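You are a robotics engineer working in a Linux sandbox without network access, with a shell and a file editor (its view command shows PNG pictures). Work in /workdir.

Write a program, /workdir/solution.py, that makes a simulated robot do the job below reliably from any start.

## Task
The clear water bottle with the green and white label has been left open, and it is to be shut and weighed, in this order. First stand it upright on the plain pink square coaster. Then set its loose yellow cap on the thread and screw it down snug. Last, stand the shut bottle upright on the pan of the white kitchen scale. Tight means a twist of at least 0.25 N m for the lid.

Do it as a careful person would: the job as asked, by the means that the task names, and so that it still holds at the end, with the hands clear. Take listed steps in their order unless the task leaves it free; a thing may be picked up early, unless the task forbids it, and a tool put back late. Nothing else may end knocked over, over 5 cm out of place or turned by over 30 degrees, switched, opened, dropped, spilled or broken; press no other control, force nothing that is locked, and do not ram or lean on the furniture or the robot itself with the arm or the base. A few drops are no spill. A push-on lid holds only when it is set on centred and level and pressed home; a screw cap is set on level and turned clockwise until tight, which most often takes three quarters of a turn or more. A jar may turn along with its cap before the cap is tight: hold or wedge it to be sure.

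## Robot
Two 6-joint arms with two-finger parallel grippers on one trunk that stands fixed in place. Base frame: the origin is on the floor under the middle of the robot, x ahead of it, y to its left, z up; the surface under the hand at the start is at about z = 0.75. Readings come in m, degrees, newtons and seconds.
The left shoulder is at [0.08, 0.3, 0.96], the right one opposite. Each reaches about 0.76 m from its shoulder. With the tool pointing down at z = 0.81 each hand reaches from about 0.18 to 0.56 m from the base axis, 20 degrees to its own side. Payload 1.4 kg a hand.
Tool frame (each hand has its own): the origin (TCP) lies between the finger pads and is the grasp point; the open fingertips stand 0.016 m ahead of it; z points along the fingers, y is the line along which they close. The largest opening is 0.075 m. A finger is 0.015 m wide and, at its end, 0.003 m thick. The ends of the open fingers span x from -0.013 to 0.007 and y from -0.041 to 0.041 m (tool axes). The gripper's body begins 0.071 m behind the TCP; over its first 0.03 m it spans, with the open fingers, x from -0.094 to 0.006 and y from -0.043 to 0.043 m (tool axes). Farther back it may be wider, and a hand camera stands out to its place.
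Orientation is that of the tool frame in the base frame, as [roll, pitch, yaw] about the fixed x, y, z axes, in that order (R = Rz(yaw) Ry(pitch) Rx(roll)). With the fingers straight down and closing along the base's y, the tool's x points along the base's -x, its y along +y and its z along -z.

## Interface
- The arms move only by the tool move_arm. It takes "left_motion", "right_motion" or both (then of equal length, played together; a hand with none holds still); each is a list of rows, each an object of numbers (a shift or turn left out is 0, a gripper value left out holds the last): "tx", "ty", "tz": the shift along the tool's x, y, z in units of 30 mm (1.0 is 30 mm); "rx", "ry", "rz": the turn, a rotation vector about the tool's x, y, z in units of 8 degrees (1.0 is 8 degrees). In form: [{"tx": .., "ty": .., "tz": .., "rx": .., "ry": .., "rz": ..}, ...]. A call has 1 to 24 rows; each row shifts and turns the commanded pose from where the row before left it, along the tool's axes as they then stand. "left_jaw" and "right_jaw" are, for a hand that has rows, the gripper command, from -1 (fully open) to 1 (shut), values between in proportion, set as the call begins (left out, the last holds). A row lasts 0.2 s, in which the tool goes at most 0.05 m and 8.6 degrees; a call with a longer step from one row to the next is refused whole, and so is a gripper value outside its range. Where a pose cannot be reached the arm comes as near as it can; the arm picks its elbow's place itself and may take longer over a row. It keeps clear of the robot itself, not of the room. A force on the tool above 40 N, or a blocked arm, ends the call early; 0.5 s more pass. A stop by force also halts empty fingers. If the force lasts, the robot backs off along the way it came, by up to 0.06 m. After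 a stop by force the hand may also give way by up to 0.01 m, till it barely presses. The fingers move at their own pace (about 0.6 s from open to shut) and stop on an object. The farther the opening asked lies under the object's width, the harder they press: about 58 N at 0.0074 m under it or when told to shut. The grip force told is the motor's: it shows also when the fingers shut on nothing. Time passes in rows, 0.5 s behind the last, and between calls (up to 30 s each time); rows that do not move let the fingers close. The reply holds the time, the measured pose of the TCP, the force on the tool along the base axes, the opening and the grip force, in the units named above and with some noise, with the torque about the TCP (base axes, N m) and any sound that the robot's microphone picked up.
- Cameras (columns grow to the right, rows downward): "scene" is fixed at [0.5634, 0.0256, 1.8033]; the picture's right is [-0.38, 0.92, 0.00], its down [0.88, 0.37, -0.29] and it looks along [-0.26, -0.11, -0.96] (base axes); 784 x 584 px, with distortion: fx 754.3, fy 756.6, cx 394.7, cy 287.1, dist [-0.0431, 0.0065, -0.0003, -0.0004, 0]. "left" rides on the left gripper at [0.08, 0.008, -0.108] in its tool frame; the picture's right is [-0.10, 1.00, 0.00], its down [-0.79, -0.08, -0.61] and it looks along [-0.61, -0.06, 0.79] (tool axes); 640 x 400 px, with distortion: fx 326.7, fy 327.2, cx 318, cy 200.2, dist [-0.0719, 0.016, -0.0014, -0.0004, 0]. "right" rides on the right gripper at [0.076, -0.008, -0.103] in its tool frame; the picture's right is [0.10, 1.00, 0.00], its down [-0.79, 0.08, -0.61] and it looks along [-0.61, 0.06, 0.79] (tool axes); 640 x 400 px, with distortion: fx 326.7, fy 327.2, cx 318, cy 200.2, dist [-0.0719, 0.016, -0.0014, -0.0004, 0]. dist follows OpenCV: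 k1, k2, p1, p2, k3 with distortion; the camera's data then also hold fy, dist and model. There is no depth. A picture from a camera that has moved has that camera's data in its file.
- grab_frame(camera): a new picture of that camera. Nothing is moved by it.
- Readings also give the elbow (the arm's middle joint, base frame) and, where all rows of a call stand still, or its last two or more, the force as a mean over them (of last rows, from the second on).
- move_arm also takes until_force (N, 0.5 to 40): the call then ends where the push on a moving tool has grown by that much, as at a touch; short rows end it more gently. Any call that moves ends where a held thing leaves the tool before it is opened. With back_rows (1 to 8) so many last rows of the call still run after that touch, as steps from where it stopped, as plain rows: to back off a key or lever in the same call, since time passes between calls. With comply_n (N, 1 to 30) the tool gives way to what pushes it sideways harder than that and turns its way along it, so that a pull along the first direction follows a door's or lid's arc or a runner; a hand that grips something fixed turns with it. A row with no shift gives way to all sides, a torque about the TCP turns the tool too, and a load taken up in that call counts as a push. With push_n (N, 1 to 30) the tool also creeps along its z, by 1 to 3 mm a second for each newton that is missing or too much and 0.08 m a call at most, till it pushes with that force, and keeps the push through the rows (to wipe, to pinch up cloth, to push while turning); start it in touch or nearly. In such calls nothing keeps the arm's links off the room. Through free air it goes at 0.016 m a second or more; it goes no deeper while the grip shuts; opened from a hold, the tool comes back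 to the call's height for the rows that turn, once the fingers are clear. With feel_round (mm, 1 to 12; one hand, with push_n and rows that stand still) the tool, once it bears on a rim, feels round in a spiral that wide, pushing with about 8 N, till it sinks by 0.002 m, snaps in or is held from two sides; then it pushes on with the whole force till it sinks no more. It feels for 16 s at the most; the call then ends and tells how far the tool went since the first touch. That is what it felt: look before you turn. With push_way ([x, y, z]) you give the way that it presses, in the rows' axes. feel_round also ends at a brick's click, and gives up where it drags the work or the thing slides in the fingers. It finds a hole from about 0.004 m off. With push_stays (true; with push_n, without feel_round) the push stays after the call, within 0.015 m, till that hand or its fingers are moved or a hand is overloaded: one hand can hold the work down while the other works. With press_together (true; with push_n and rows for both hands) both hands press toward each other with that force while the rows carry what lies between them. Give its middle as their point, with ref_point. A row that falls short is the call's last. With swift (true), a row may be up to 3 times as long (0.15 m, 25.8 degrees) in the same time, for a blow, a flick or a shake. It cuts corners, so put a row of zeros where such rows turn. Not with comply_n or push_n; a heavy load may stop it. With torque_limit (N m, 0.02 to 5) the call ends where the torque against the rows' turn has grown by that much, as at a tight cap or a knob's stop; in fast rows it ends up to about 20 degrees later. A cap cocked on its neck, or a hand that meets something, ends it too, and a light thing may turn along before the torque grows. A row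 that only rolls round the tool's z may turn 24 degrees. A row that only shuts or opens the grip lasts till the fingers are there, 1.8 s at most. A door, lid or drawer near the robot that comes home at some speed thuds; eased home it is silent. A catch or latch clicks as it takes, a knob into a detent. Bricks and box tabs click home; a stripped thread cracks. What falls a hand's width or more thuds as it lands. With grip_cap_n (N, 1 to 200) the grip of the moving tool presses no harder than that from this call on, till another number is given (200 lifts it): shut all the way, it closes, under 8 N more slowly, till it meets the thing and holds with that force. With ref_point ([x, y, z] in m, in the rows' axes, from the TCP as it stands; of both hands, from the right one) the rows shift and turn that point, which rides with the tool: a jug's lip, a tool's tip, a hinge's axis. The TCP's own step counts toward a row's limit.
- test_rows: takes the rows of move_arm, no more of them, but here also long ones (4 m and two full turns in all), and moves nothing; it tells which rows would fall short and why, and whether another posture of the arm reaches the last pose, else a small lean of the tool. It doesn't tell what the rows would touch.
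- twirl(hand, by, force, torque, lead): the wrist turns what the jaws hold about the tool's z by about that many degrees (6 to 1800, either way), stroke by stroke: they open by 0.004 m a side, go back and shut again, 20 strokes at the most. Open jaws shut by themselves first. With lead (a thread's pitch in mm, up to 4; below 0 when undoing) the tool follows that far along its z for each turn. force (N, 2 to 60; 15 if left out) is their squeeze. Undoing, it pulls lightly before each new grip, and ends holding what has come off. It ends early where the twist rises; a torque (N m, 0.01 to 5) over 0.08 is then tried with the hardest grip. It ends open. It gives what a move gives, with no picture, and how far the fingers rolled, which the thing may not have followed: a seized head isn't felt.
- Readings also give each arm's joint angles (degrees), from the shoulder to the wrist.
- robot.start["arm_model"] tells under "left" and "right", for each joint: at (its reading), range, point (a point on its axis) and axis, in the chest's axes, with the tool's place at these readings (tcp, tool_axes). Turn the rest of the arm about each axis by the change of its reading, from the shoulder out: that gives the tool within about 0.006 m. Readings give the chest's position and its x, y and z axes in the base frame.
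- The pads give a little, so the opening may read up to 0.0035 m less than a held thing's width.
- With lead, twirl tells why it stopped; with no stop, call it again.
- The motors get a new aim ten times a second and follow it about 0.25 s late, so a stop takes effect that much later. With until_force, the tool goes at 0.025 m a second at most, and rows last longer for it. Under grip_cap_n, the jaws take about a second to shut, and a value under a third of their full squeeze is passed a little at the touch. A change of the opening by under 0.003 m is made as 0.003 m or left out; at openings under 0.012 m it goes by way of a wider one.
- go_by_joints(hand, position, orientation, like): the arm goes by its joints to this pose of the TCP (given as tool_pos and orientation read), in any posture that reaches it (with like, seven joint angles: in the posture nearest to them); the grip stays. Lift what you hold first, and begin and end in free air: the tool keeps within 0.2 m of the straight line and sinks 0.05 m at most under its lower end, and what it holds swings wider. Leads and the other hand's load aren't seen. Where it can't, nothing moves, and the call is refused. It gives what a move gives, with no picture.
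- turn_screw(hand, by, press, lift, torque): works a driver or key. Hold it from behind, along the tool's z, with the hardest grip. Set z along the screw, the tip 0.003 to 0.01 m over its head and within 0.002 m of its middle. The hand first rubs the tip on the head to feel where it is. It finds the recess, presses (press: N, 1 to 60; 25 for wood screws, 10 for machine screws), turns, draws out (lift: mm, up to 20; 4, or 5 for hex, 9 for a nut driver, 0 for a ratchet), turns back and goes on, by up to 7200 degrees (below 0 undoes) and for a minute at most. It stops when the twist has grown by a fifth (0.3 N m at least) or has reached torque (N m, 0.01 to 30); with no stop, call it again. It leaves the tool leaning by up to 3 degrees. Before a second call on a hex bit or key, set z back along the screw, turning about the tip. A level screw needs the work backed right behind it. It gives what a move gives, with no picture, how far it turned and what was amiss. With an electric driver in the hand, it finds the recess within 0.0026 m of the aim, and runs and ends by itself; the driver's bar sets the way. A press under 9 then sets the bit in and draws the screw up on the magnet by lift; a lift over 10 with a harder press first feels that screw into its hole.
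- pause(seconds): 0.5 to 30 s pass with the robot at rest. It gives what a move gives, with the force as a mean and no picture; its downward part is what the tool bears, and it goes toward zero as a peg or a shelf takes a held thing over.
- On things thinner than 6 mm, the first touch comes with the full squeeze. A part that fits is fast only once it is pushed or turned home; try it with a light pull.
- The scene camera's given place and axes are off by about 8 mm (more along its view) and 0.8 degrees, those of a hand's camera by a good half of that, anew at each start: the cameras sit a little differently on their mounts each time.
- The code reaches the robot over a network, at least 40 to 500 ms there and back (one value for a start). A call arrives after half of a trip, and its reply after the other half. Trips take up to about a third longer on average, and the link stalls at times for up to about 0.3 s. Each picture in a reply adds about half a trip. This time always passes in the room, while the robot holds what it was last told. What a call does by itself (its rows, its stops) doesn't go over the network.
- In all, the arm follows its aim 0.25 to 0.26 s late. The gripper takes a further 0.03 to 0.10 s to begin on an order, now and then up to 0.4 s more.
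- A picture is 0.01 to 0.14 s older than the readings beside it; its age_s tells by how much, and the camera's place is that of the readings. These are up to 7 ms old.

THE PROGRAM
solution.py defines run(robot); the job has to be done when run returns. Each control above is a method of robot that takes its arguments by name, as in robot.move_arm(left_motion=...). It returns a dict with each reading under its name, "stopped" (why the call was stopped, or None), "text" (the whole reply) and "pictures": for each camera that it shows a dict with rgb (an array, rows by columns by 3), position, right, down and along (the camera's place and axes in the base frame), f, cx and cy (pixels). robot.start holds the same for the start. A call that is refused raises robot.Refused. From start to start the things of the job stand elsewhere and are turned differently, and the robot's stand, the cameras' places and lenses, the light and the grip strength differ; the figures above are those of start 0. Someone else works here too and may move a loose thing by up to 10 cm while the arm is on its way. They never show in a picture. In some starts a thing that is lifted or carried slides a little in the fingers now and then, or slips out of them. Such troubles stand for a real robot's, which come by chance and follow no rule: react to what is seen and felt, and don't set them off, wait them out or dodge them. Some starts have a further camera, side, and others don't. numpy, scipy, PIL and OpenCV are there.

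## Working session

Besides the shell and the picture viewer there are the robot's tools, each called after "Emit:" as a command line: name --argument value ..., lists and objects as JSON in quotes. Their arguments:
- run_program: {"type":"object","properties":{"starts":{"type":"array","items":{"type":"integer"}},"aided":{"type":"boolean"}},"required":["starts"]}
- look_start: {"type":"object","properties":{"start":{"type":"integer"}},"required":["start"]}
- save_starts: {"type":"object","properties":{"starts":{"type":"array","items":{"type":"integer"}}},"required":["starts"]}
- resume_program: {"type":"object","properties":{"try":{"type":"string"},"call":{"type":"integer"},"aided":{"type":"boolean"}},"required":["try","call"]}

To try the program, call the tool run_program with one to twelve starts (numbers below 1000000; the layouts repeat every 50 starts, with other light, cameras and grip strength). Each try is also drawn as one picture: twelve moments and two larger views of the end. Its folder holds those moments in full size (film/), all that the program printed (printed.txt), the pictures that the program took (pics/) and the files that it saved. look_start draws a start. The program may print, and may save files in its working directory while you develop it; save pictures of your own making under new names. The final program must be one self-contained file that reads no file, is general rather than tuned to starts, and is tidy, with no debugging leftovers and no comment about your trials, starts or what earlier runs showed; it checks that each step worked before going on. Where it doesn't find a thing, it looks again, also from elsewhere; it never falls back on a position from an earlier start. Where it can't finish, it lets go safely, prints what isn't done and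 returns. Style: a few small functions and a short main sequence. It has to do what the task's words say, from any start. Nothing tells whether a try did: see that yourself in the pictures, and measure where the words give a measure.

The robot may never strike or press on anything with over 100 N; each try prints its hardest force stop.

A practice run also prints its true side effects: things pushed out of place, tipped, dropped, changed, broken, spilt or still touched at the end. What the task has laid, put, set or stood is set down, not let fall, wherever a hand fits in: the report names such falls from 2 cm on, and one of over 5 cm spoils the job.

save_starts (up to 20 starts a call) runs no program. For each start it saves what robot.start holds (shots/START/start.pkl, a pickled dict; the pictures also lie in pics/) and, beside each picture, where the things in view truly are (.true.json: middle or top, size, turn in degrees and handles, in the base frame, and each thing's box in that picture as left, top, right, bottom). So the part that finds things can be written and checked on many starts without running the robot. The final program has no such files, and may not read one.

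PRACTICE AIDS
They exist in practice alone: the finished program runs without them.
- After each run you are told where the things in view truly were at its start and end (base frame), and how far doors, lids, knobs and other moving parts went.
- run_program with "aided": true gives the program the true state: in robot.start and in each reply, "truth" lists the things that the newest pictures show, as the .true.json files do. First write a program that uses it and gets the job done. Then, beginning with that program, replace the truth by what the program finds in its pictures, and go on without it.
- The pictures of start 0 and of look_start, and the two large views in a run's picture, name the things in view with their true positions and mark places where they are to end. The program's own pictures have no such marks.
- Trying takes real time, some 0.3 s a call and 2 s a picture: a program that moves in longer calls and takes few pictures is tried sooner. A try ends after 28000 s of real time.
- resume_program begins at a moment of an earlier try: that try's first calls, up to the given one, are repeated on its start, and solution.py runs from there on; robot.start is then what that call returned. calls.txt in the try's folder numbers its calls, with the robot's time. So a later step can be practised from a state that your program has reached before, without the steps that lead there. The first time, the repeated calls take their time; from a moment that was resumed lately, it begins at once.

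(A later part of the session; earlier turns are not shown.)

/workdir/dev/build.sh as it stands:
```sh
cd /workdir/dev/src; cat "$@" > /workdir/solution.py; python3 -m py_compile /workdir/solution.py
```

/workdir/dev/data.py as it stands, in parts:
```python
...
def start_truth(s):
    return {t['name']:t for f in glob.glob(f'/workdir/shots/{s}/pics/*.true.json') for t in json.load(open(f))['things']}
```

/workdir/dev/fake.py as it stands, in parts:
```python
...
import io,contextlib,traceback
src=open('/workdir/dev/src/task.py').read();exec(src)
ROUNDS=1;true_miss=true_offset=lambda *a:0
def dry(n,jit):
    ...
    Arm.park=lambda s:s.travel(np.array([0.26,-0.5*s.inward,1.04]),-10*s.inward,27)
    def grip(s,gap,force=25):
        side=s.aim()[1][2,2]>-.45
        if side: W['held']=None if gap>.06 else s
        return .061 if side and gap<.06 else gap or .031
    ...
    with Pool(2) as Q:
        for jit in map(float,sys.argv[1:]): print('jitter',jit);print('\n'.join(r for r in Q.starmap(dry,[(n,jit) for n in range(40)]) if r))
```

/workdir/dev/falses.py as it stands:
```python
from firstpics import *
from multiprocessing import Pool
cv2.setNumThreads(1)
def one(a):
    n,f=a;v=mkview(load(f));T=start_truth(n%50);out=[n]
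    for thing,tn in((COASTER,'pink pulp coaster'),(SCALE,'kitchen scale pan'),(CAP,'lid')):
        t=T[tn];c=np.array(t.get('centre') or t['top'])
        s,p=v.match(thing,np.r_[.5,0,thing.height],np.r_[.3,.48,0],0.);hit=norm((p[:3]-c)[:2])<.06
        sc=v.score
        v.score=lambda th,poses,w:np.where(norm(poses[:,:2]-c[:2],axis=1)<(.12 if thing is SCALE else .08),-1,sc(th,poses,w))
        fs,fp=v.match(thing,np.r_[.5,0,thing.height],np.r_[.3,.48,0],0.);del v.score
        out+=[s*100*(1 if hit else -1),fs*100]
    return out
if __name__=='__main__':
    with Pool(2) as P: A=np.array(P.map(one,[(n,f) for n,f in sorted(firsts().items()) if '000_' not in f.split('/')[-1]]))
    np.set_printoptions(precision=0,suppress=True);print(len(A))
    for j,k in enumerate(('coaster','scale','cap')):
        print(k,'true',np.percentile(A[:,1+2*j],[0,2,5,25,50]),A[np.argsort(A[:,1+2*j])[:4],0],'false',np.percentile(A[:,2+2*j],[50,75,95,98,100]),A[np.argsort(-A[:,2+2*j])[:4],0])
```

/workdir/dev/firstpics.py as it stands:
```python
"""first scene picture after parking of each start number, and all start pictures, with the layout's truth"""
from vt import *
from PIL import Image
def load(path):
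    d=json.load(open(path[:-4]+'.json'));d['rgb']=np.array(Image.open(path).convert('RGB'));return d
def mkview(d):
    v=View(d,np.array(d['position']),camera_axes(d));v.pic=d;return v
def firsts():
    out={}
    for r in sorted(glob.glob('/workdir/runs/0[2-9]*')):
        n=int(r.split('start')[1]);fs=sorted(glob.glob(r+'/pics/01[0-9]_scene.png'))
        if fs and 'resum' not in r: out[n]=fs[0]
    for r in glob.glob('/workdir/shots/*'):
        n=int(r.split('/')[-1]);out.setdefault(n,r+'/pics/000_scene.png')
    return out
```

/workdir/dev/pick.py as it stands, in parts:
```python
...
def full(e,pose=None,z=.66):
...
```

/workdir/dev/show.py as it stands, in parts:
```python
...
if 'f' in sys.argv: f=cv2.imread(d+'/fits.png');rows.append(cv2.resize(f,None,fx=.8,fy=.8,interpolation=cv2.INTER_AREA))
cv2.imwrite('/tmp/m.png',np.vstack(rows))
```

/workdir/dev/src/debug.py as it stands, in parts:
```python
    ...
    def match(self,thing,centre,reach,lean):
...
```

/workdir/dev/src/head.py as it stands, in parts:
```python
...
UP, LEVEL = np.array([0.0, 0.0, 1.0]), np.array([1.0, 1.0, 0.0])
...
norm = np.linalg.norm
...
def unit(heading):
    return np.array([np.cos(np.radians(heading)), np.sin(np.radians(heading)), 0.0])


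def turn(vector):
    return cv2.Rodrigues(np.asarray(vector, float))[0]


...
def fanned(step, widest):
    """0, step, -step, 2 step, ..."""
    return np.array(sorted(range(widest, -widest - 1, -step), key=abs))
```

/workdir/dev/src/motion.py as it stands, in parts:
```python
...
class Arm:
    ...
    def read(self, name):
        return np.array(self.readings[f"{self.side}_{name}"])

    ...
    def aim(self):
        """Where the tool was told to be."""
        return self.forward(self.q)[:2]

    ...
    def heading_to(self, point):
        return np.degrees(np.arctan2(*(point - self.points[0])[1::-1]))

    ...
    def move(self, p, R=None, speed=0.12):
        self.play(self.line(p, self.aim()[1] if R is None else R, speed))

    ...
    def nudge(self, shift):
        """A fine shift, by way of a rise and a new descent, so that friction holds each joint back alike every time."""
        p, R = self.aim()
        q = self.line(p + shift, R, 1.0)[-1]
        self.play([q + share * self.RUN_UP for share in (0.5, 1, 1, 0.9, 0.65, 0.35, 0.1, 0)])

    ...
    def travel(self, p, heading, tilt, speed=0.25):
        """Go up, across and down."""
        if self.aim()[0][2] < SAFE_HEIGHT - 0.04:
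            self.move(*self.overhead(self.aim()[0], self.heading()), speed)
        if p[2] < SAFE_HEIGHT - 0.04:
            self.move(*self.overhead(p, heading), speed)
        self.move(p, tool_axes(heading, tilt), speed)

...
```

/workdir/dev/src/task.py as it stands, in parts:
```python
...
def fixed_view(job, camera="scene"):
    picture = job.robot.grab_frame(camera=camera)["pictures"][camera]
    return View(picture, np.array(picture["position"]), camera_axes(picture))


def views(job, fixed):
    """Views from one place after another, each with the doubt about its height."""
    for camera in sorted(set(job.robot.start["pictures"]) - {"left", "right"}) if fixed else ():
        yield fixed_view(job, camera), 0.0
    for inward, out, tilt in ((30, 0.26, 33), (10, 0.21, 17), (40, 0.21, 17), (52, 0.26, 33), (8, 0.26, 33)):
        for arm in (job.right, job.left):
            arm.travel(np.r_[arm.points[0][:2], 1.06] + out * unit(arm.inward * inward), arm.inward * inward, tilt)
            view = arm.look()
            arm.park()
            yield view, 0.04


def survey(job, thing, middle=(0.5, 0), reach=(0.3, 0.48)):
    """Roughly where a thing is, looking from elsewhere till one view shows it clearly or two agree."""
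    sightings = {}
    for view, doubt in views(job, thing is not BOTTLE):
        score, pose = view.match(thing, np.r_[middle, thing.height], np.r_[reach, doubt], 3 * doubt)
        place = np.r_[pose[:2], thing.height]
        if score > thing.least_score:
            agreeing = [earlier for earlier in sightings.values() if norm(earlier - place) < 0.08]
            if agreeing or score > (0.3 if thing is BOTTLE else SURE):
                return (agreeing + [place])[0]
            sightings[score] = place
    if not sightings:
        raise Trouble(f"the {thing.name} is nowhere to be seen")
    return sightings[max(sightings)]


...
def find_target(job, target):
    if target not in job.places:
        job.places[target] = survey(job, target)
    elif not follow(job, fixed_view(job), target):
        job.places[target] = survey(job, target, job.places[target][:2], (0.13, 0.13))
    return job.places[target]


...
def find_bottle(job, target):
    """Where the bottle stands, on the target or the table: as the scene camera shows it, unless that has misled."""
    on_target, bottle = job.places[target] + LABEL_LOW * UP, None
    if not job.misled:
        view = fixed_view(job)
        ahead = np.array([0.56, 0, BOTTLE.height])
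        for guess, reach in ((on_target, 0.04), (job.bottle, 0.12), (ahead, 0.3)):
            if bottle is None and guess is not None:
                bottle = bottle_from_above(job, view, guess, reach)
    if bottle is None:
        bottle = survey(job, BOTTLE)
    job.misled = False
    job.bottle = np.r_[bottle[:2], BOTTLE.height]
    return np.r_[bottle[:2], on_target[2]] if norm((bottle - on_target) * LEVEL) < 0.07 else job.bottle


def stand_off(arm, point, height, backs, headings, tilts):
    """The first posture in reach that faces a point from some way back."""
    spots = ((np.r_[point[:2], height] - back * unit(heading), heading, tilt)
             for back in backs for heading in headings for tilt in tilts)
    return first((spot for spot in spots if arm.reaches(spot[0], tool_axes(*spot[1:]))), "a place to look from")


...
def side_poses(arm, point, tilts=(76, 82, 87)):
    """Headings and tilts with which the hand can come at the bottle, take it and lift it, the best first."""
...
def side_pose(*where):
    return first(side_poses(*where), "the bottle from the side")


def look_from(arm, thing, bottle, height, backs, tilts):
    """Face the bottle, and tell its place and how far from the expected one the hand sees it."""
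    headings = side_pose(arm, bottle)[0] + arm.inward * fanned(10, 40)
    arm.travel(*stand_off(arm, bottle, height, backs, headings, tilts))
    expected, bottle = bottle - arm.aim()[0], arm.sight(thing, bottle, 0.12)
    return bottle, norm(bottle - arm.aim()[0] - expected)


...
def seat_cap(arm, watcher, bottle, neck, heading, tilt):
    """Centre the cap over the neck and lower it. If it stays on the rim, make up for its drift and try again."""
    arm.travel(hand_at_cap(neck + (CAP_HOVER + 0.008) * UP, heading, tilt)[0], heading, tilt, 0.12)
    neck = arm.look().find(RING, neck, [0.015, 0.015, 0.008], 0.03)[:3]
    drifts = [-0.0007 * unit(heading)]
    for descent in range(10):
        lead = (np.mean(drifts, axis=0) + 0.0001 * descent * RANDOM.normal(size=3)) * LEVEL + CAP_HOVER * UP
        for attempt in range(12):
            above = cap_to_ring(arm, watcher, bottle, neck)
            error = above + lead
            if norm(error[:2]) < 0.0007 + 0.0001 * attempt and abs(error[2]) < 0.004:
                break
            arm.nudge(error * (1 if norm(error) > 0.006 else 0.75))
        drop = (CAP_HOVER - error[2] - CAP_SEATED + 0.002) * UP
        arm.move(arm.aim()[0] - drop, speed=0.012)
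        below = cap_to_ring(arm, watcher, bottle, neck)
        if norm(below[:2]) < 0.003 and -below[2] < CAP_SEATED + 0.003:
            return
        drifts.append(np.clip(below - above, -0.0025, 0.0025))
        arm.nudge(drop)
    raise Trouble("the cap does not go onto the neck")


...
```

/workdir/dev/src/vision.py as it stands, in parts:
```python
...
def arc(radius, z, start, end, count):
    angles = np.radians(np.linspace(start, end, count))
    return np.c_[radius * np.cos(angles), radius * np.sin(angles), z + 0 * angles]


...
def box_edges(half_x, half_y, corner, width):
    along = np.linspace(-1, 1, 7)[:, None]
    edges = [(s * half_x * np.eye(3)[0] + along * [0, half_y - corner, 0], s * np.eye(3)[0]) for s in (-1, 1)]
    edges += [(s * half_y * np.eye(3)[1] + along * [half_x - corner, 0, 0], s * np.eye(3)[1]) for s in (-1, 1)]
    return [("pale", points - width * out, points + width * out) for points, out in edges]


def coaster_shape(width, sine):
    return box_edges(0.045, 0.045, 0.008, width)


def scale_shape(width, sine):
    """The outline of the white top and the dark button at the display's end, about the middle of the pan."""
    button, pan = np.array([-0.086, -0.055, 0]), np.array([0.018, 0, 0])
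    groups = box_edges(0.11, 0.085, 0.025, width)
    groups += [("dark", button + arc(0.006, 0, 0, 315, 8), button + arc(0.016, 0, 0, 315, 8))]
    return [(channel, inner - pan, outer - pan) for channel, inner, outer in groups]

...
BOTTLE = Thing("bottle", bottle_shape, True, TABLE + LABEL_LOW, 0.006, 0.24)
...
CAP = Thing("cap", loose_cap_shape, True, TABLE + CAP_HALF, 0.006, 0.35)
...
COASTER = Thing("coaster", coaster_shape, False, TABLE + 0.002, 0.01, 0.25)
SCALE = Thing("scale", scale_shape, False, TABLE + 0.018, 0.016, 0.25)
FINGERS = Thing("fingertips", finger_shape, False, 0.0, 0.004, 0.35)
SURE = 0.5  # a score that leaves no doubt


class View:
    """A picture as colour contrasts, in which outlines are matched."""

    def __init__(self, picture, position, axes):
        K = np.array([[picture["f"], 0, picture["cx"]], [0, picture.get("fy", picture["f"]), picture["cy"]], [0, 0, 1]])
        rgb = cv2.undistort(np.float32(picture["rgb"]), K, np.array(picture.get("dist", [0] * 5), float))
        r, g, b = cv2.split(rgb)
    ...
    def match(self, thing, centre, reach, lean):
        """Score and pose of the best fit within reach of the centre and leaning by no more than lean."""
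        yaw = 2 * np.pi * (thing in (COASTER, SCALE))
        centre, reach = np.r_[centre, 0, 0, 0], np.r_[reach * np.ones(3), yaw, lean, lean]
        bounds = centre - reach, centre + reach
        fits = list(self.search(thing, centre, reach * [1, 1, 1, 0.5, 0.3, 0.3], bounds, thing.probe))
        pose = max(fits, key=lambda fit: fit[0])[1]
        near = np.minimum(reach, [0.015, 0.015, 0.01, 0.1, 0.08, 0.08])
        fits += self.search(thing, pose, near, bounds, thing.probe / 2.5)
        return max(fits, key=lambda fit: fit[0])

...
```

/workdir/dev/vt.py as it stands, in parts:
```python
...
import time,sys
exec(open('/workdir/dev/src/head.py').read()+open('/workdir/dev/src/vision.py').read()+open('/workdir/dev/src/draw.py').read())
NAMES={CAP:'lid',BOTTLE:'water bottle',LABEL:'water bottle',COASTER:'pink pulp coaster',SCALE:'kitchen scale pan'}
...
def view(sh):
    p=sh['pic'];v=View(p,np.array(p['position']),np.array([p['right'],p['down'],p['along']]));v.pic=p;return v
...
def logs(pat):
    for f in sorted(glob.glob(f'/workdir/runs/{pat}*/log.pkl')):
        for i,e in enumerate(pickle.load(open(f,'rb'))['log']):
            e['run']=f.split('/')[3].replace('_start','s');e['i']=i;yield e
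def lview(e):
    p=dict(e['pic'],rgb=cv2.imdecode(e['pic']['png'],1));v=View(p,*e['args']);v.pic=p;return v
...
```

```bash
cd /workdir/dev; python3 - <<'EOF'
from firstpics import *
F=firsts();ims=[]
np.set_printoptions(precision=3,suppress=True)
for n,thing,tn in((13,COASTER,'pink pulp coaster'),(63,COASTER,'pink pulp coaster'),(44,COASTER,'pink pulp coaster'),(45,COASTER,'pink pulp coaster'),(37,SCALE,'kitchen scale pan'),(19,CAP,'lid')):
    d=load(F[n]);v=mkview(d);t=start_truth(n%50)[tn];c=np.array(t.get('centre') or t['top']);sc=v.score
    s,p=v.match(thing,np.r_[.5,0,thing.height],np.r_[.3,.48,0],0.)
    v.score=lambda th,poses,w:np.where(norm(poses[:,:2]-c[:2],axis=1)<.08,-1,sc(th,poses,w))
    fs,fp=v.match(thing,np.r_[.5,0,thing.height],np.r_[.3,.48,0],0.);print(n,s,p[:4],fs,fp[:4],d['position'],d['f'])
    K=np.array([[d['f'],0,d['cx']],[0,d['fy'],d['cy']],[0,0,1]]);im=cv2.undistort(d['rgb'],K,np.array(d['dist'],float))[...,::-1].copy()
    for q,col in((p,(255,0,0)),(fp,(0,0,255))):
        for g in thing.shape(.002,.9):
            y=(g[1]@turn(q[3]*UP).T+q[:3]-v.position)@v.project.T
            for u in y[:,:2]/y[:,2:]: cv2.circle(im,tuple(int(x) for x in u.round()),2,col,-1)
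    cv2.putText(im,f"{n} {s:.2f} {fs:.2f}",(5,25),0,.8,(0,255,0),2);ims.append(cv2.resize(im,(520,388),interpolation=cv2.INTER_AREA))
cv2.imwrite('/tmp/m.png',np.vstack([np.hstack(ims[:3]),np.hstack(ims[3:])]))
EOF
```

```text
13 0.72121966 [ 0.347 -0.063  0.752  2.601] 0.64506376 [ 0.8    0.292  0.752 -1.051] [0.012, -0.016, 1.4707] 360.7
63 0.6926809 [ 0.334 -0.06   0.752  2.599] 0.63804686 [0.795 0.295 0.752 0.459] [0.0272, -0.0242, 1.4859] 401.9
44 0.68735814 [ 0.437  0.243  0.752 -1.509] 0.6164672 [0.8   0.397 0.752 1.917] [0.0268, 0.001, 1.4814] 402.6
45 0.70560133 [ 0.367  0.136  0.752 -0.338] 0.5646606 [0.755 0.277 0.752 2.136] [0.0278, 0.0102, 1.4797] 420.4
37 0.7145954 [ 0.448 -0.063  0.768  0.014] 0.30473158 [ 0.764 -0.322  0.768  3.269] [0.4857, 0.1886, 2.1534] 754.3
19 0.2911842 [0.489 0.252 0.756 0.   ] 0.23126873 [0.689 0.339 0.756 0.   ] [0.0222, 0.0111, 1.4778] 373.9
```

View /tmp/m.png

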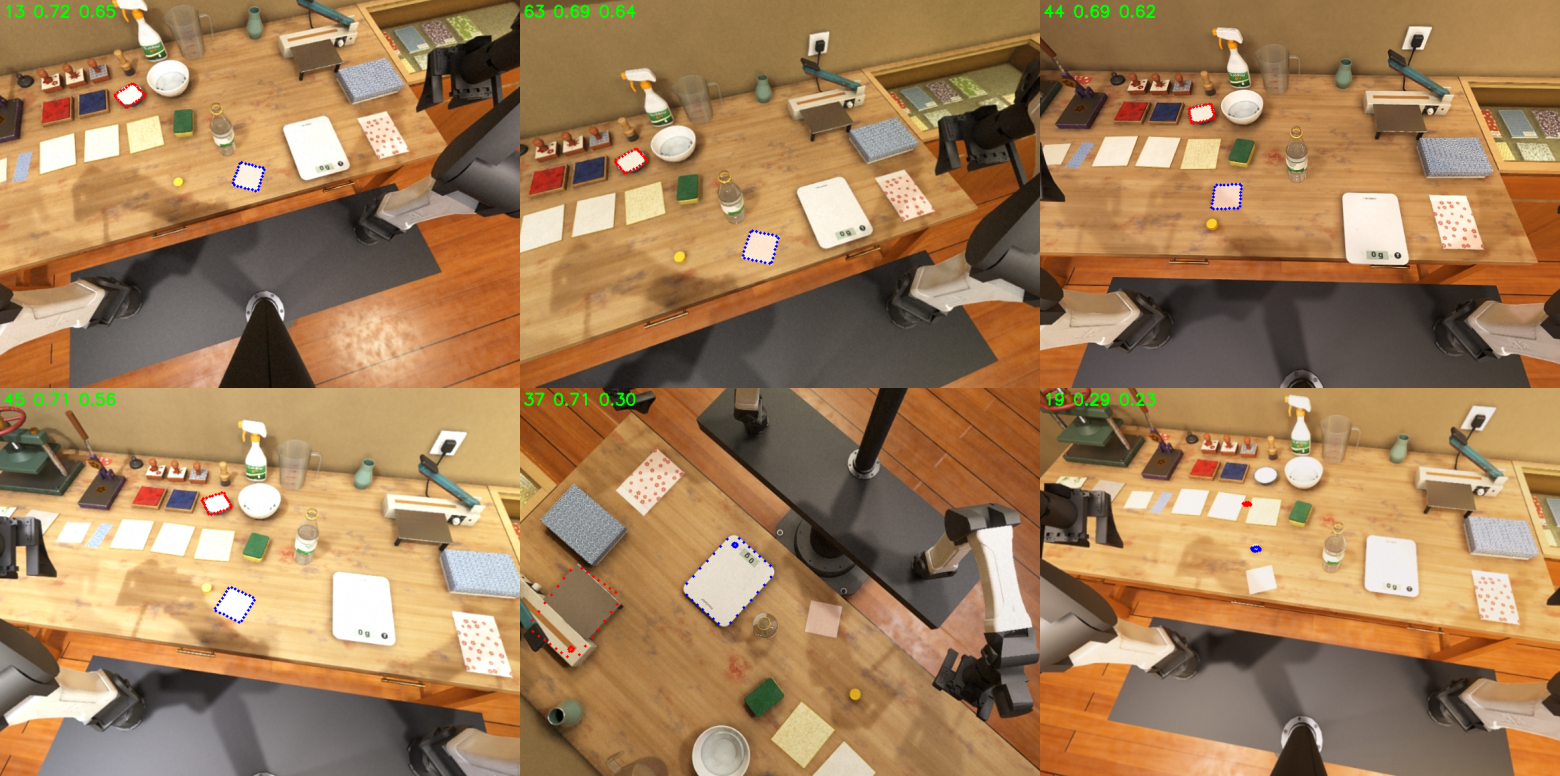

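```bash
cd /workdir/dev; grep -h "follow coaster" ../runs/03[3-8]_*/printed.txt | wc -l; python3 - <<'EOF'
from firstpics import *
np.set_printoptions(precision=0,suppress=True,linewidth=200)
# follow scores with the arms parked: the entry just before a bottle_from_above with reach 0.04
S={'coaster':[],'scale':[]}
for pat in('033','034','035','036','038'):
    L=list(logs(pat))
    for a,b in zip(L,L[1:]):
        if a['fn']=='follow' and b['fn']=='bottle_from_above' and abs(b['reach'][0]-.04)<1e-6: S[a['thing']].append((a['score']*100,a['reach'][0],a['run'],a['i']))
for k,v in S.items(): print(k,len(v),np.percentile([x[0] for x in v],[0,2,5,25,50]),[(round(x[0]),x[1],x[2],x[3]) for x in sorted(v)[:4]])
# colours in the hand cameras: first high look of each run
rows=[];seen=set();tiles=[]
for pat in('032','033','034','035','036','038'):
  for e in logs(pat):
    n=int(e['run'].split('s')[1])
    if e['fn'] in('face_bottle','look_from') and e['thing']=='bottle' and e['args'][1][2][2]<-.25 and n not in seen:
        seen.add(n);v=lview(e);d=v.pic;T=start_truth(n%50)
        K=np.array([[d['f'],0,d['cx']],[0,d['fy'],d['cy']],[0,0,1]]);rgb=cv2.undistort(np.float32(d['rgb']),K,np.array(d['dist'],float))
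        c=np.array(T['pink pulp coaster']['centre']);s,p=v.match(COASTER,np.r_[c[:2],.752],[.04,.04,.04],.12)
        if s<.55: continue
        def col(x):
            u=v.project@(x-v.position);i,j=int(u[1]/u[2]),int(u[0]/u[2])
            return rgb[i-2:i+3,j-2:j+3].reshape(-1,3).mean(0) if 3<i<396 and 3<j<636 else np.full(3,np.nan)
        wood=np.nanmedian([col(p[:3]+.075*unit(a)) for a in range(0,360,30)],0)
        sh=p[:3]-c;b=np.array(T['rough cream art board']['centre'])+sh
        rows.append(np.r_[n,s*100,col(p[:3]),col(b),col(b+[0,.15,0]),wood])
A=np.array(rows);print(len(A))
pk=lambda c:(c[:,0]+c[:,2]-2*c[:,1])/(c.sum(1)+60)*1000
for nme,k in(('coaster',2),('cream',5),('white',8)):
    c=A[:,k:k+3];ok=c.min(1)>110;print(nme,ok.sum(),'pink-wood',np.sort((pk(c)-pk(A[:,11:14]))[ok]),'\n   abs',np.sort(pk(c)[ok]))
EOF
```

```text
188
coaster 44 [32. 33. 35. 46. 50.] [(32, np.float64(0.008), '038s112', 23), (33, np.float64(0.008), '033s23', 22), (35, np.float64(0.008), '035s78', 32), (38, np.float64(0.008), '036s61', 26)]
scale 37 [53. 55. 56. 61. 69.] [(53, np.float64(0.008), '034s34', 102), (55, np.float64(0.008), '033s19', 106), (56, np.float64(0.008), '036s66', 149), (57, np.float64(0.008), '033s24', 95)]
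16
coaster 16 pink-wood [-7.  0.  9. 10. 18. 22. 22. 23. 24. 25. 26. 29. 34. 35. 36. 37.] 
   abs [-13. -11.  -7.  -6.  -0.   4.   5.   5.   9.  13.  13.  14.  16.  21.  34.  39.]
cream 14 pink-wood [-64. -60. -56. -49. -48. -48. -46. -42. -40. -38. -37. -34. -33. -13.] 
   abs [-76. -65. -63. -63. -62. -61. -57. -56. -55. -55. -52. -49. -49. -34.]
white 11 pink-wood [-20. -13. -12.  -8.  -4.  -2.  -1.   4.   4.   7.  29.] 
   abs [-32. -24. -20. -19. -18. -17. -17. -13. -12. -11.  -8.]
```

```bash
cd /workdir/dev; mkdir -p old/src9; cp src/*.py old/src9/; python3 - <<'EOF'
def sub(path, pairs):
    s = open(path).read()
    for a, b in pairs:
        assert s.count(a) == 1, (path, a, s.count(a))
        s = s.replace(a, b)
    open(path, "w").write(s)
sub("src/vision.py", [
('''def coaster_shape(width, sine):
    return box_edges(0.045, 0.045, 0.008, width)
''','''def coaster_shape(width, sine):
    """A pale square, whose corners tell it from a round dish."""
    corners = arc(np.sqrt(2), 0, 45, 315, 4)
    return box_edges(0.045, 0.045, 0.008, width) + [("pale", (0.043 - width) * corners, (0.045 + width) * corners)]


def pink_coaster_shape(width, sine):
    """The coaster, told from white and cream cards by being pinker than the wood around it."""
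    return coaster_shape(width, sine) + [("pink", arc(0.03, 0, 0, 330, 12), arc(0.075, 0, 0, 330, 12))]
'''),
('''                         "pale": ''','''                         "pink": (r + b - 2 * g) / total / 0.025,
                         "pale": '''),
('''        yaw = 2 * np.pi * (thing in (COASTER, SCALE))
''','''        yaw = 0.0 if thing.is_round or thing is FINGERS else 2 * np.pi
'''),
('''        near = np.minimum(reach, [0.015, 0.015, 0.01, 0.1, 0.08, 0.08])
''','''        near = np.minimum(reach, [max(0.015, 2.5 * thing.probe)] * 2 + [0.01, np.pi, 0.08, 0.08])
'''),
('''SURE = 0.5  # a score that leaves no doubt
''','''SURE = 0.5  # a score that leaves no doubt


def seen_aslant(thing):
    """A slanting view tells sizes poorly, so there a flat thing has to fit better, and the coaster to be pink."""
    if thing is BOTTLE:
        return thing
    return thing._replace(shape=pink_coaster_shape if thing is COASTER else thing.shape, least_score=SURE)
'''),
])
sub("src/task.py", [
("        yield fixed_view(job, camera), 0.0\n", '        yield fixed_view(job, camera), 0.0 if camera == "scene" else 0.01\n'),
("def survey(job, thing, middle=(0.5, 0), reach=(0.3, 0.48)):", "def survey(job, thing, middle=(0.47, 0), reach=(0.25, 0.48)):"),
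('''        score, pose = view.match(thing, np.r_[middle, thing.height], np.r_[reach, doubt], 3 * doubt)
''','''        sought = seen_aslant(thing) if doubt else thing
        score, pose = view.match(sought, np.r_[middle, thing.height], np.r_[reach, doubt], 3 * doubt)
'''),
('''        if score > thing.least_score:
            agreeing''','''        if score > sought.least_score:
            agreeing'''),
("score > (0.3 if thing is BOTTLE else SURE)", "score > (0.3 if thing is BOTTLE else 0.42)"),
("survey(job, target, job.places[target][:2], (0.13, 0.13))", "survey(job, target, job.places.pop(target)[:2], (0.13, 0.13))"),
("        bottle = survey(job, BOTTLE)\n", "        bottle = survey(job, BOTTLE, (0.52, 0), (0.32, 0.48))\n"),
])
EOF
sed -i 's/np.r_\[.5,0,thing.height\],np.r_\[.3,.48,0\]/np.r_[.47,0,thing.height],np.r_[.25,.48,0]/g' falses.py; time OMP_NUM_THREADS=1 OPENBLAS_NUM_THREADS=1 python3 falses.py
cat > t2.py <<'EOF'
from firstpics import *
from multiprocessing import Pool
cv2.setNumThreads(1)
def fol(e):
    v=lview(e);t=COASTER if e['thing']=='coaster' else SCALE;s,p=v.match(t,e['centre'],e['reach'],0.);return e['score']*100,s*100,norm((p-e['pose'])[:2])*1e3,e['parked'],e['reach'][0]>.1,t is SCALE
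def hand(a):
    e,n=a;v=lview(e);c=np.array(start_truth(n%50)['pink pulp coaster']['centre']);out=[]
    for t in(COASTER,seen_aslant(COASTER)):
        s,p=v.match(t,np.r_[.47,0,.752],np.r_[.25,.48,.04],.12);out+=[s*100,norm((p[:3]-c)[:2])<.08]
    return out
if __name__=='__main__':
    np.set_printoptions(precision=0,suppress=True,linewidth=200)
    E=[];H=[];seen=set()
    for pat in('033','034','035','036','038','039'):
        L=list(logs(pat))
        for a,b in zip(L,L[1:]):
            n=int(a['run'].split('s')[1])
            if a['fn']=='follow' and a['thing']=='coaster': a['parked']=b['fn']=='bottle_from_above' and abs(b['reach'][0]-.04)<1e-6;E.append(a)
            if a['fn']=='work' and a['thing']=='cap': H.append((a,n))
            if a['fn'] in('face_bottle','look_from') and a['thing']=='bottle' and a['args'][1][2][2]<-.25 and n not in seen: seen.add(n);H.append((a,n))
    with Pool(2) as P: A=np.array(P.map(fol,E));B=np.array(P.map(hand,H))
    for name,m in(('parked',A[:,3]>0),('carry narrow',(A[:,3]==0)&(A[:,4]==0)),('wide',A[:,4]>0)):
        print(name,m.sum(),'old',np.percentile(A[m,0],[0,5,25,50,100]),'new',np.percentile(A[m,1],[0,5,25,50,100]),'shift',np.percentile(A[m,2],[50,95,100]))
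    for name,k in(('plain',0),('pink',2)): print(name,'true',np.sort(B[B[:,k+1]>0,k]),'\n   false',np.sort(B[B[:,k+1]==0,k])[::-1][:14])
    v=mkview(load('/workdir/runs/042_start1046/pics/015_right.png'));s,p=v.match(seen_aslant(COASTER),np.r_[.47,0,.752],np.r_[.25,.48,.04],.12);print('1046 hand',s,p*1e3)
EOF
time OMP_NUM_THREADS=1 OPENBLAS_NUM_THREADS=1 python3 t2.py
```

```text
82
coaster true [43. 64. 67. 69. 70.] [1046.   46.    8.   37.] false [29. 35. 39. 40. 41.] [  1. 833.  26.  12.]
scale true [59. 65. 67. 70. 72.] [ 45. 107.  34.  77.] false [21. 24. 37. 38. 40.] [ 16.   1. 517.  17.]
cap true [29. 44. 47. 60. 64.] [  19.   39. 1046.  107.] false [19. 22. 25. 26. 29.] [  1. 129.  39. 201.]
parked 48 old [32. 34. 44. 49. 71.] new [30. 36. 45. 50. 71.] shift [ 0.  3. 13.]
carry narrow 138 old [-1. 18. 32. 48. 74.] new [ 1. 20. 32. 49. 75.] shift [ 0.  6. 17.]
wide 22 old [21. 22. 26. 30. 72.] new [23. 24. 28. 31. 72.] shift [  2. 176. 183.]
plain true [39. 41. 48. 48. 52. 57. 64. 67. 67. 68. 68. 69. 69. 69. 70. 70. 71. 72. 73.] 
   false [71. 68. 66. 66. 66. 65. 65. 65. 64. 64. 63. 62. 61. 60.]
pink true [31. 36. 42. 43. 44. 45. 45. 45. 46. 46. 47. 48. 51. 53. 54. 55. 56. 57. 58. 60. 61. 61. 62. 62. 63. 64. 67. 68. 69. 69.] 
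   false [48. 47. 45. 43. 43. 43. 42. 41. 41. 41. 40. 39. 39. 36.]
1046 hand 0.46761137 [542. 384. 792.  11. -20.  23.]
real	2m10.699s
user	3m54.901s
sys	0m1.648s

real	1m35.491s
user	2m50.992s
sys	0m2.727s
```

```bash
cd /workdir/runs; for s in 727 201; do ls 042_start$s/pics/*.png | sed 's/.*pics.//;s/.png//;s/_scene/s/;s/_left/L/;s/_right/R/;s/_side/d/' | tr '\n' ' ' | cut -c1-620; echo; done
```

```text
000L 000R 000s 001L 002R 013s 014s 017R 020R 025R 028R 030R 033R 035R 038R 039s 055s 056s 059R 062R 067R 070R 072R 075R 077R 080R 081s 084R 085s 088R 089s 092R 093s 095R 096s 097R 108s 109s 112L 117s 119R 124R 127R 132R 135L 139L 141L 143L 145L 149L 153L 154L 155R 158L 159R 161L 162R 165L 166R 181s 182s 184R 187R 192R 194R 196R 198R 200R 203R 204s 206R 207s 208R 218s 219s 222L 226s 228R 232R 236R 240R 243L 246L 249L 251L 254L 258L 259L 260R 263L 264R 266L 267R 270R 272R 274R 277L 279L 288L 298L 300L 310L 319L 337s 338s 340R 343R 347R 349R 351R 353R 356R 358R 359s 361R 362s 364R 365s 367R 368s 370R 371s 372R 382s 

000L 000R 000s 000d 001L 002R 014s 015s 018R 027s 029R 035R 038R 044R 046R 049R 051R 054R 056R 057s 060R 061s 064R 065s 066R 078s 079s 083L 088s 090R 094R 099R 102L 106L 108L 110L 113L 115L 119L 124L 125L 126R 128L 129R 132L 133R 135L 136R 139L 140R 142L 143R 146L 147R 149L 150R 154R 156R 158R 160L 163L 165L 176L 187L 190L 201L 203L 205L 216L 218L 220L 238s 239s 241R 244R 248R 251R 253R 255R 257R 259R 260s 262R 263s 265R 266s 268R 269s 270R 279s 280s 
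```

```bash
cd /workdir/dev; python3 - <<'EOF'
from firstpics import *
from PIL import ImageDraw
F=firsts();ims=[]
np.set_printoptions(precision=3,suppress=True)
thing=COASTER
for n in (1,833,26,12):
    d=load(F[n]);v=mkview(d);c=np.array(start_truth(n%50)['pink pulp coaster']['centre']);sc=v.score
    v.score=lambda th,poses,w:np.where(norm(poses[:,:2]-c[:2],axis=1)<.08,-1,sc(th,poses,w))
    fs,q=v.match(thing,np.r_[.47,0,thing.height],np.r_[.25,.48,0],0.);print(n,fs,q[:4])
    K=np.array([[d['f'],0,d['cx']],[0,d['fy'],d['cy']],[0,0,1]]);im=cv2.undistort(d['rgb'],K,np.array(d['dist'],float))[...,::-1].copy()
    for g in thing.shape(.002,.9):
        y=(g[1]@turn(q[3]*UP).T+q[:3]-v.position)@v.project.T
        for u in y[:,:2]/y[:,2:]: cv2.circle(im,tuple(int(x) for x in u.round()),1,(0,0,255),-1)
    u=v.project@(q[:3]-v.position);ims.append(cv2.resize(cv2.getRectSubPix(im,(160,120),(u[0]/u[2],u[1]/u[2])),(320,240)))
for f in ['154_left','155_right','158_left','159_right','161_left','162_right','165_left','166_right']:
    im=cv2.imread(f'/workdir/runs/042_start727/pics/{f}.png');im=im[40:280,160:480] if 'left' in f else im[120:360,160:480];im=im[::-1,::-1].copy();cv2.putText(im,f,(4,14),0,.5,(0,255,0),1);ims.append(im)
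cv2.imwrite('/tmp/m.png',np.vstack([np.hstack(ims[i:i+4]) for i in (0,4,8)]))
for f in('153','154','158','161','165'):
    d=json.load(open(f'/workdir/runs/042_start727/pics/{f}_left.json'));print(f,d['position'],d['along'])
EOF
```

```text
1 0.4143923 [ 0.379 -0.439  0.752 -2.009]
833 0.40282798 [ 0.472 -0.48   0.752  3.118]
26 0.3967489 [ 0.432 -0.475  0.752  3.07 ]
12 0.3965012 [ 0.408 -0.46   0.752 -1.561]
153 [0.2555, 0.2779, 1.0499] [0.9087, 0.0461, -0.415]
154 [0.2554, 0.2779, 1.0498] [0.9086, 0.0462, -0.4151]
158 [0.2512, 0.2742, 1.0458] [0.9105, 0.0447, -0.411]
161 [0.2557, 0.2738, 1.034] [0.9235, 0.0417, -0.3813]
165 [0.2514, 0.2758, 1.0457] [0.9071, 0.0466, -0.4184]
```

View /tmp/m.png

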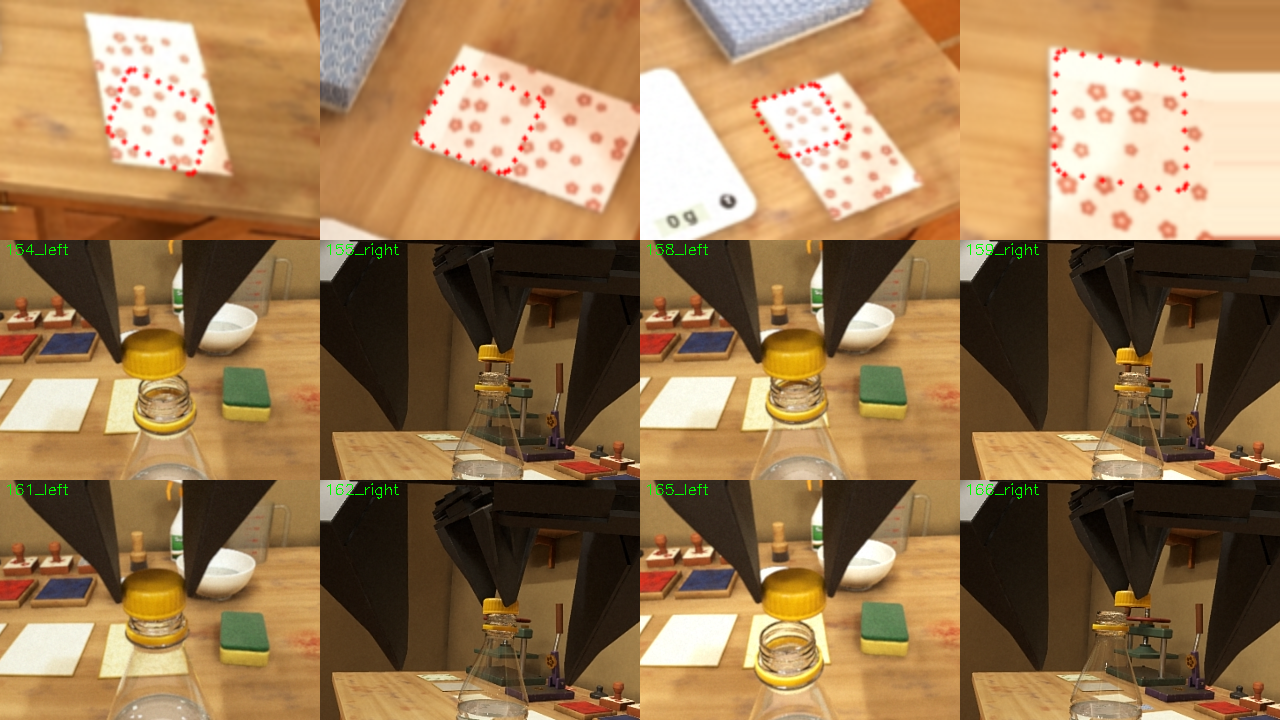

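```bash
cd /workdir/dev; python3 - <<'EOF'
def sub(path, pairs):
    s = open(path).read()
    for a, b in pairs:
        assert s.count(a) == 1, (path, a, s.count(a))
        s = s.replace(a, b)
    open(path, "w").write(s)
sub("src/vision.py", [("else thing.shape, least_score=SURE)", "else thing.shape, least_score=0.55)"),
("so there a flat thing has to fit better, and the coaster to be pink.", "so there a low thing has to fit better, and the coaster to be pink."),
("SURE = 0.5  # a score that leaves no doubt\n", "SURE = 0.5  # a score that leaves no doubt\n")])
sub("src/task.py", [
("        arm.nudge(drop)\n", "        arm.move(arm.aim()[0] + drop, speed=0.02)\n        arm.nudge(np.zeros(3))\n"),
('''    headings = side_pose(arm, bottle)[0] + arm.inward * fanned(10, 40)
    arm.travel(*stand_off(arm, bottle, height, backs, headings, tilts))
''','''    heading, _ = next(side_poses(arm, bottle), (arm.heading_to(bottle), None))
    arm.travel(*stand_off(arm, bottle, height, backs, heading + arm.inward * fanned(10, 40), tilts))
'''),
])
EOF
grep -n "SURE" src/vision.py src/task.py; sed -i 's/for n in range(40)\]) if r/for n in range(50)]) if r/' fake.py; sed -i 's/def grip(s,gap,force=25):/Arm.picture=None\n    def grip(s,gap,force=25):/' fake.py; python3 fake.py 0.015; bash build.sh head.py vision.py motion.py task.py; awk 'length>120{print FNR": "length}' ../solution.py
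```

```text
src/vision.py:148:SURE = 0.5  # a score that leaves no doubt
src/task.py:359:        job.capped = bool(arm.look().match(CAP_TOP, neck + 0.012 * UP, [0.008, 0.008, 0.005], 0.03)[0] > SURE)
jitter 0.015
44 no posture reaches the air over the table work>shut_bottle>pick_cap>hover_over_cap>travel>overhead>first b[43.7 25.8] cap[33.4 26.9]
```

Emit:
run_program --starts '[1046,727,201]' --aided false

```text
start 1046: the program ran to its end; ended at 178 s after 133 calls; force stops 0; side effects: none; picture: runs/044_start1046/film.png
truly, at the start (base frame, m): water bottle middle [0.614, -0.115, 0.856], turned 44.0 degrees; pink pulp coaster middle [0.297, 0.112, 0.751], turned 173.0 degrees; kitchen scale pan top [0.448, -0.264, 0.768], turned -90.0 degrees; kitchen scale tare button middle [0.344, -0.319, 0.769], slid to -0.0 (shut 0.0, open 0.002); kitchen scale middle [0.43, -0.264, 0.759], turned -90.0 degrees; lid middle [0.43, 0.206, 0.756], turned -90.0 degrees; rough cream art board middle [0.605, 0.26, 0.751], turned -88.0 degrees; blank art board middle [0.61, 0.41, 0.751], turned -92.0 degrees; pink cards in an open sleeve middle [0.37, -0.55, 0.751], turned -90.0 degrees; sponge middle [0.6, 0.115, 0.766]; blank art board middle [0.61, 0.56, 0.751], turned -87.0 degrees; blue wave gift box lid middle [0.59, -0.59, 0.779], turned -88.0 degrees; blue wave gift box middle [0.59, -0.59, 0.77], turned -88.0 degrees; dish of rice paste middle [0.78, 0.29, 0.761], turned -90.0 degrees; rinsing bowl middle [0.78, 0.13, 0.784], turned -90.0 degrees; indigo pigment pad middle [0.79, 0.43, 0.759], turned -90.0 degrees
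truly, at the end (base frame, m): water bottle middle [0.298, 0.114, 0.858], turned 85.0 degrees; pink pulp coaster middle [0.297, 0.112, 0.751], turned 173.0 degrees; kitchen scale pan top [0.448, -0.264, 0.768], turned -90.0 degrees; pink cards in an open sleeve middle [0.37, -0.55, 0.751], turned -90.0 degrees; kitchen scale tare button middle [0.344, -0.319, 0.769], slid to -0.0 (shut 0.0, open 0.002); kitchen scale middle [0.43, -0.264, 0.759], turned -90.0 degrees; blue wave gift box lid middle [0.59, -0.59, 0.779], turned -88.0 degrees; lid middle [0.43, 0.206, 0.756], turned -90.0 degrees; blue wave gift box middle [0.59, -0.59, 0.77], turned -88.0 degrees
truly, parts that move: kitchen scale tare button slides from 0 (shut) to 2 (open) mm: -0 at the start, -0 to -0 on the way, -0 at the end; sealer arm turns from -28 (shut) to 0 (open) degrees: -28 at the start, -28 to -28 on the way, -28 at the end
Trouble: no posture reaches the air over the table
Trouble: no posture reaches the air over the table
Trouble: no posture reaches the air over the table
Trouble: no posture reaches the air over the table
Trouble: no posture reaches the air over the table
Trouble: no posture reaches the air over the table
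Trouble: no posture reaches the air over the table
Trouble: no posture reaches the air over the table
Trouble: no posture reaches the air over the table
Trouble: no posture reaches the air over the table
Not done: screw the cap on, stand the bottle on the scale

start 727: the program ran to its end; ended at 397 s after 222 calls; force stops 0; side effects: none; picture: runs/044_start727/film.png
truly, at the start (base frame, m): water bottle middle [0.695, 0.004, 0.856], turned 146.0 degrees; pink pulp coaster middle [0.379, 0.275, 0.751], turned -112.0 degrees; kitchen scale pan top [0.498, -0.109, 0.768], turned -90.0 degrees; lid middle [0.48, 0.361, 0.756], turned -90.0 degrees; kitchen scale tare button middle [0.394, -0.164, 0.769], slid to -0.0 (shut 0.0, open 0.002); pink cards in an open sleeve middle [0.42, -0.5, 0.751], turned -90.0 degrees; kitchen scale middle [0.48, -0.109, 0.759], turned -90.0 degrees; right bench drawer middle [0.528, -0.314, 0.63], slid to 0.0 (shut 0.0, open 0.36); middle bench drawer middle [0.528, 0.301, 0.63], slid to 0.0 (shut 0.0, open 0.36); rough cream art board middle [0.655, 0.31, 0.751], turned -88.0 degrees; sponge middle [0.65, 0.165, 0.766]; blank art board middle [0.66, 0.46, 0.751], turned -92.0 degrees; blue wave gift box lid middle [0.64, -0.54, 0.779], turned -88.0 degrees; blue wave gift box middle [0.64, -0.54, 0.77], turned -88.0 degrees; blank art board middle [0.66, 0.61, 0.751], turned -87.0 degrees
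truly, at the end (base frame, m): water bottle middle [0.483, -0.105, 0.874], turned 143.0 degrees; pink pulp coaster middle [0.379, 0.275, 0.751], turned -112.0 degrees; kitchen scale pan top [0.498, -0.109, 0.768], turned -90.0 degrees; pink cards in an open sleeve middle [0.42, -0.5, 0.751], turned -90.0 degrees
truly, parts that move: kitchen scale tare button slides from 0 (shut) to 2 (open) mm: -0 at the start, -0 to -0 on the way, -0 at the end; right bench drawer slides from 0 (shut) to 360 (open) mm: 0 at the start, 0 to 0 on the way, 0 at the end; middle bench drawer slides from 0 (shut) to 360 (open) mm: 0 at the start, 0 to 0 on the way, 0 at the end; water mister trigger turns from 0 (shut) to 20 (open) degrees: -0 at the start, -0 to -0 on the way, -0 at the end

start 201: the program ran to its end; ended at 484 s after 248 calls; force stops 0; side effects: none; picture: runs/044_start201/film.png
truly, at the start (base frame, m): water bottle middle [0.681, 0.06, 0.856], turned -51.0 degrees; pink pulp coaster middle [0.478, 0.065, 0.751], turned -114.0 degrees; kitchen scale pan top [0.551, -0.2, 0.768], turned -90.0 degrees; kitchen scale tare button middle [0.447, -0.255, 0.769], slid to -0.0 (shut 0.0, open 0.002); lid middle [0.533, 0.27, 0.756], turned -90.0 degrees; pink cards in an open sleeve middle [0.42, -0.45, 0.751], turned -90.0 degrees; kitchen scale middle [0.533, -0.2, 0.759], turned -90.0 degrees; right bench drawer middle [0.528, -0.264, 0.63], slid to 0.0 (shut 0.0, open 0.36); sponge middle [0.65, 0.215, 0.766]; middle bench drawer middle [0.528, 0.351, 0.63], slid to 0.0 (shut 0.0, open 0.36); rough cream art board middle [0.655, 0.36, 0.751], turned -88.0 degrees; blue wave gift box lid middle [0.64, -0.49, 0.779], turned -88.0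 degrees; blue wave gift box middle [0.64, -0.49, 0.77], turned -88.0 degrees; blank art board middle [0.66, 0.51, 0.751], turned -92.0 degrees
truly, at the end (base frame, m): water bottle middle [0.557, -0.196, 0.874], turned -66.0 degrees; pink pulp coaster middle [0.478, 0.065, 0.751], turned -115.0 degrees; kitchen scale pan top [0.551, -0.2, 0.768], turned -90.0 degrees; pink cards in an open sleeve middle [0.42, -0.45, 0.751], turned -90.0 degrees; kitchen scale tare button middle [0.447, -0.255, 0.769], slid to -0.0 (shut 0.0, open 0.002); lid middle [0.557, -0.196, 0.978], turned -25.0 degrees; blue wave gift box lid middle [0.64, -0.49, 0.779], turned -88.0 degrees
truly, parts that move: kitchen scale tare button slides from 0 (shut) to 2 (open) mm: -0 at the start, -0 to -0 on the way, -0 at the end; right bench drawer slides from 0 (shut) to 360 (open) mm: 0 at the start, 0 to 0 on the way, 0 at the end; middle bench drawer slides from 0 (shut) to 360 (open) mm: 0 at the start, 0 to 0 on the way, 0 at the end; water mister trigger turns from 0 (shut) to 20 (open) degrees: -0 at the start, -0 to -0 on the way, -0 at the end; sealer arm turns from -28 (shut) to 0 (open) degrees: -28 at the start, -28 to -28 on the way, -28 at the end; sealer timer dial turns from -60 (shut) to 60 (open) degrees: -60 at the start, -60 to -60 on the way, -60 at the end
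Trouble: the bottle before the hand is not where it was expected
```

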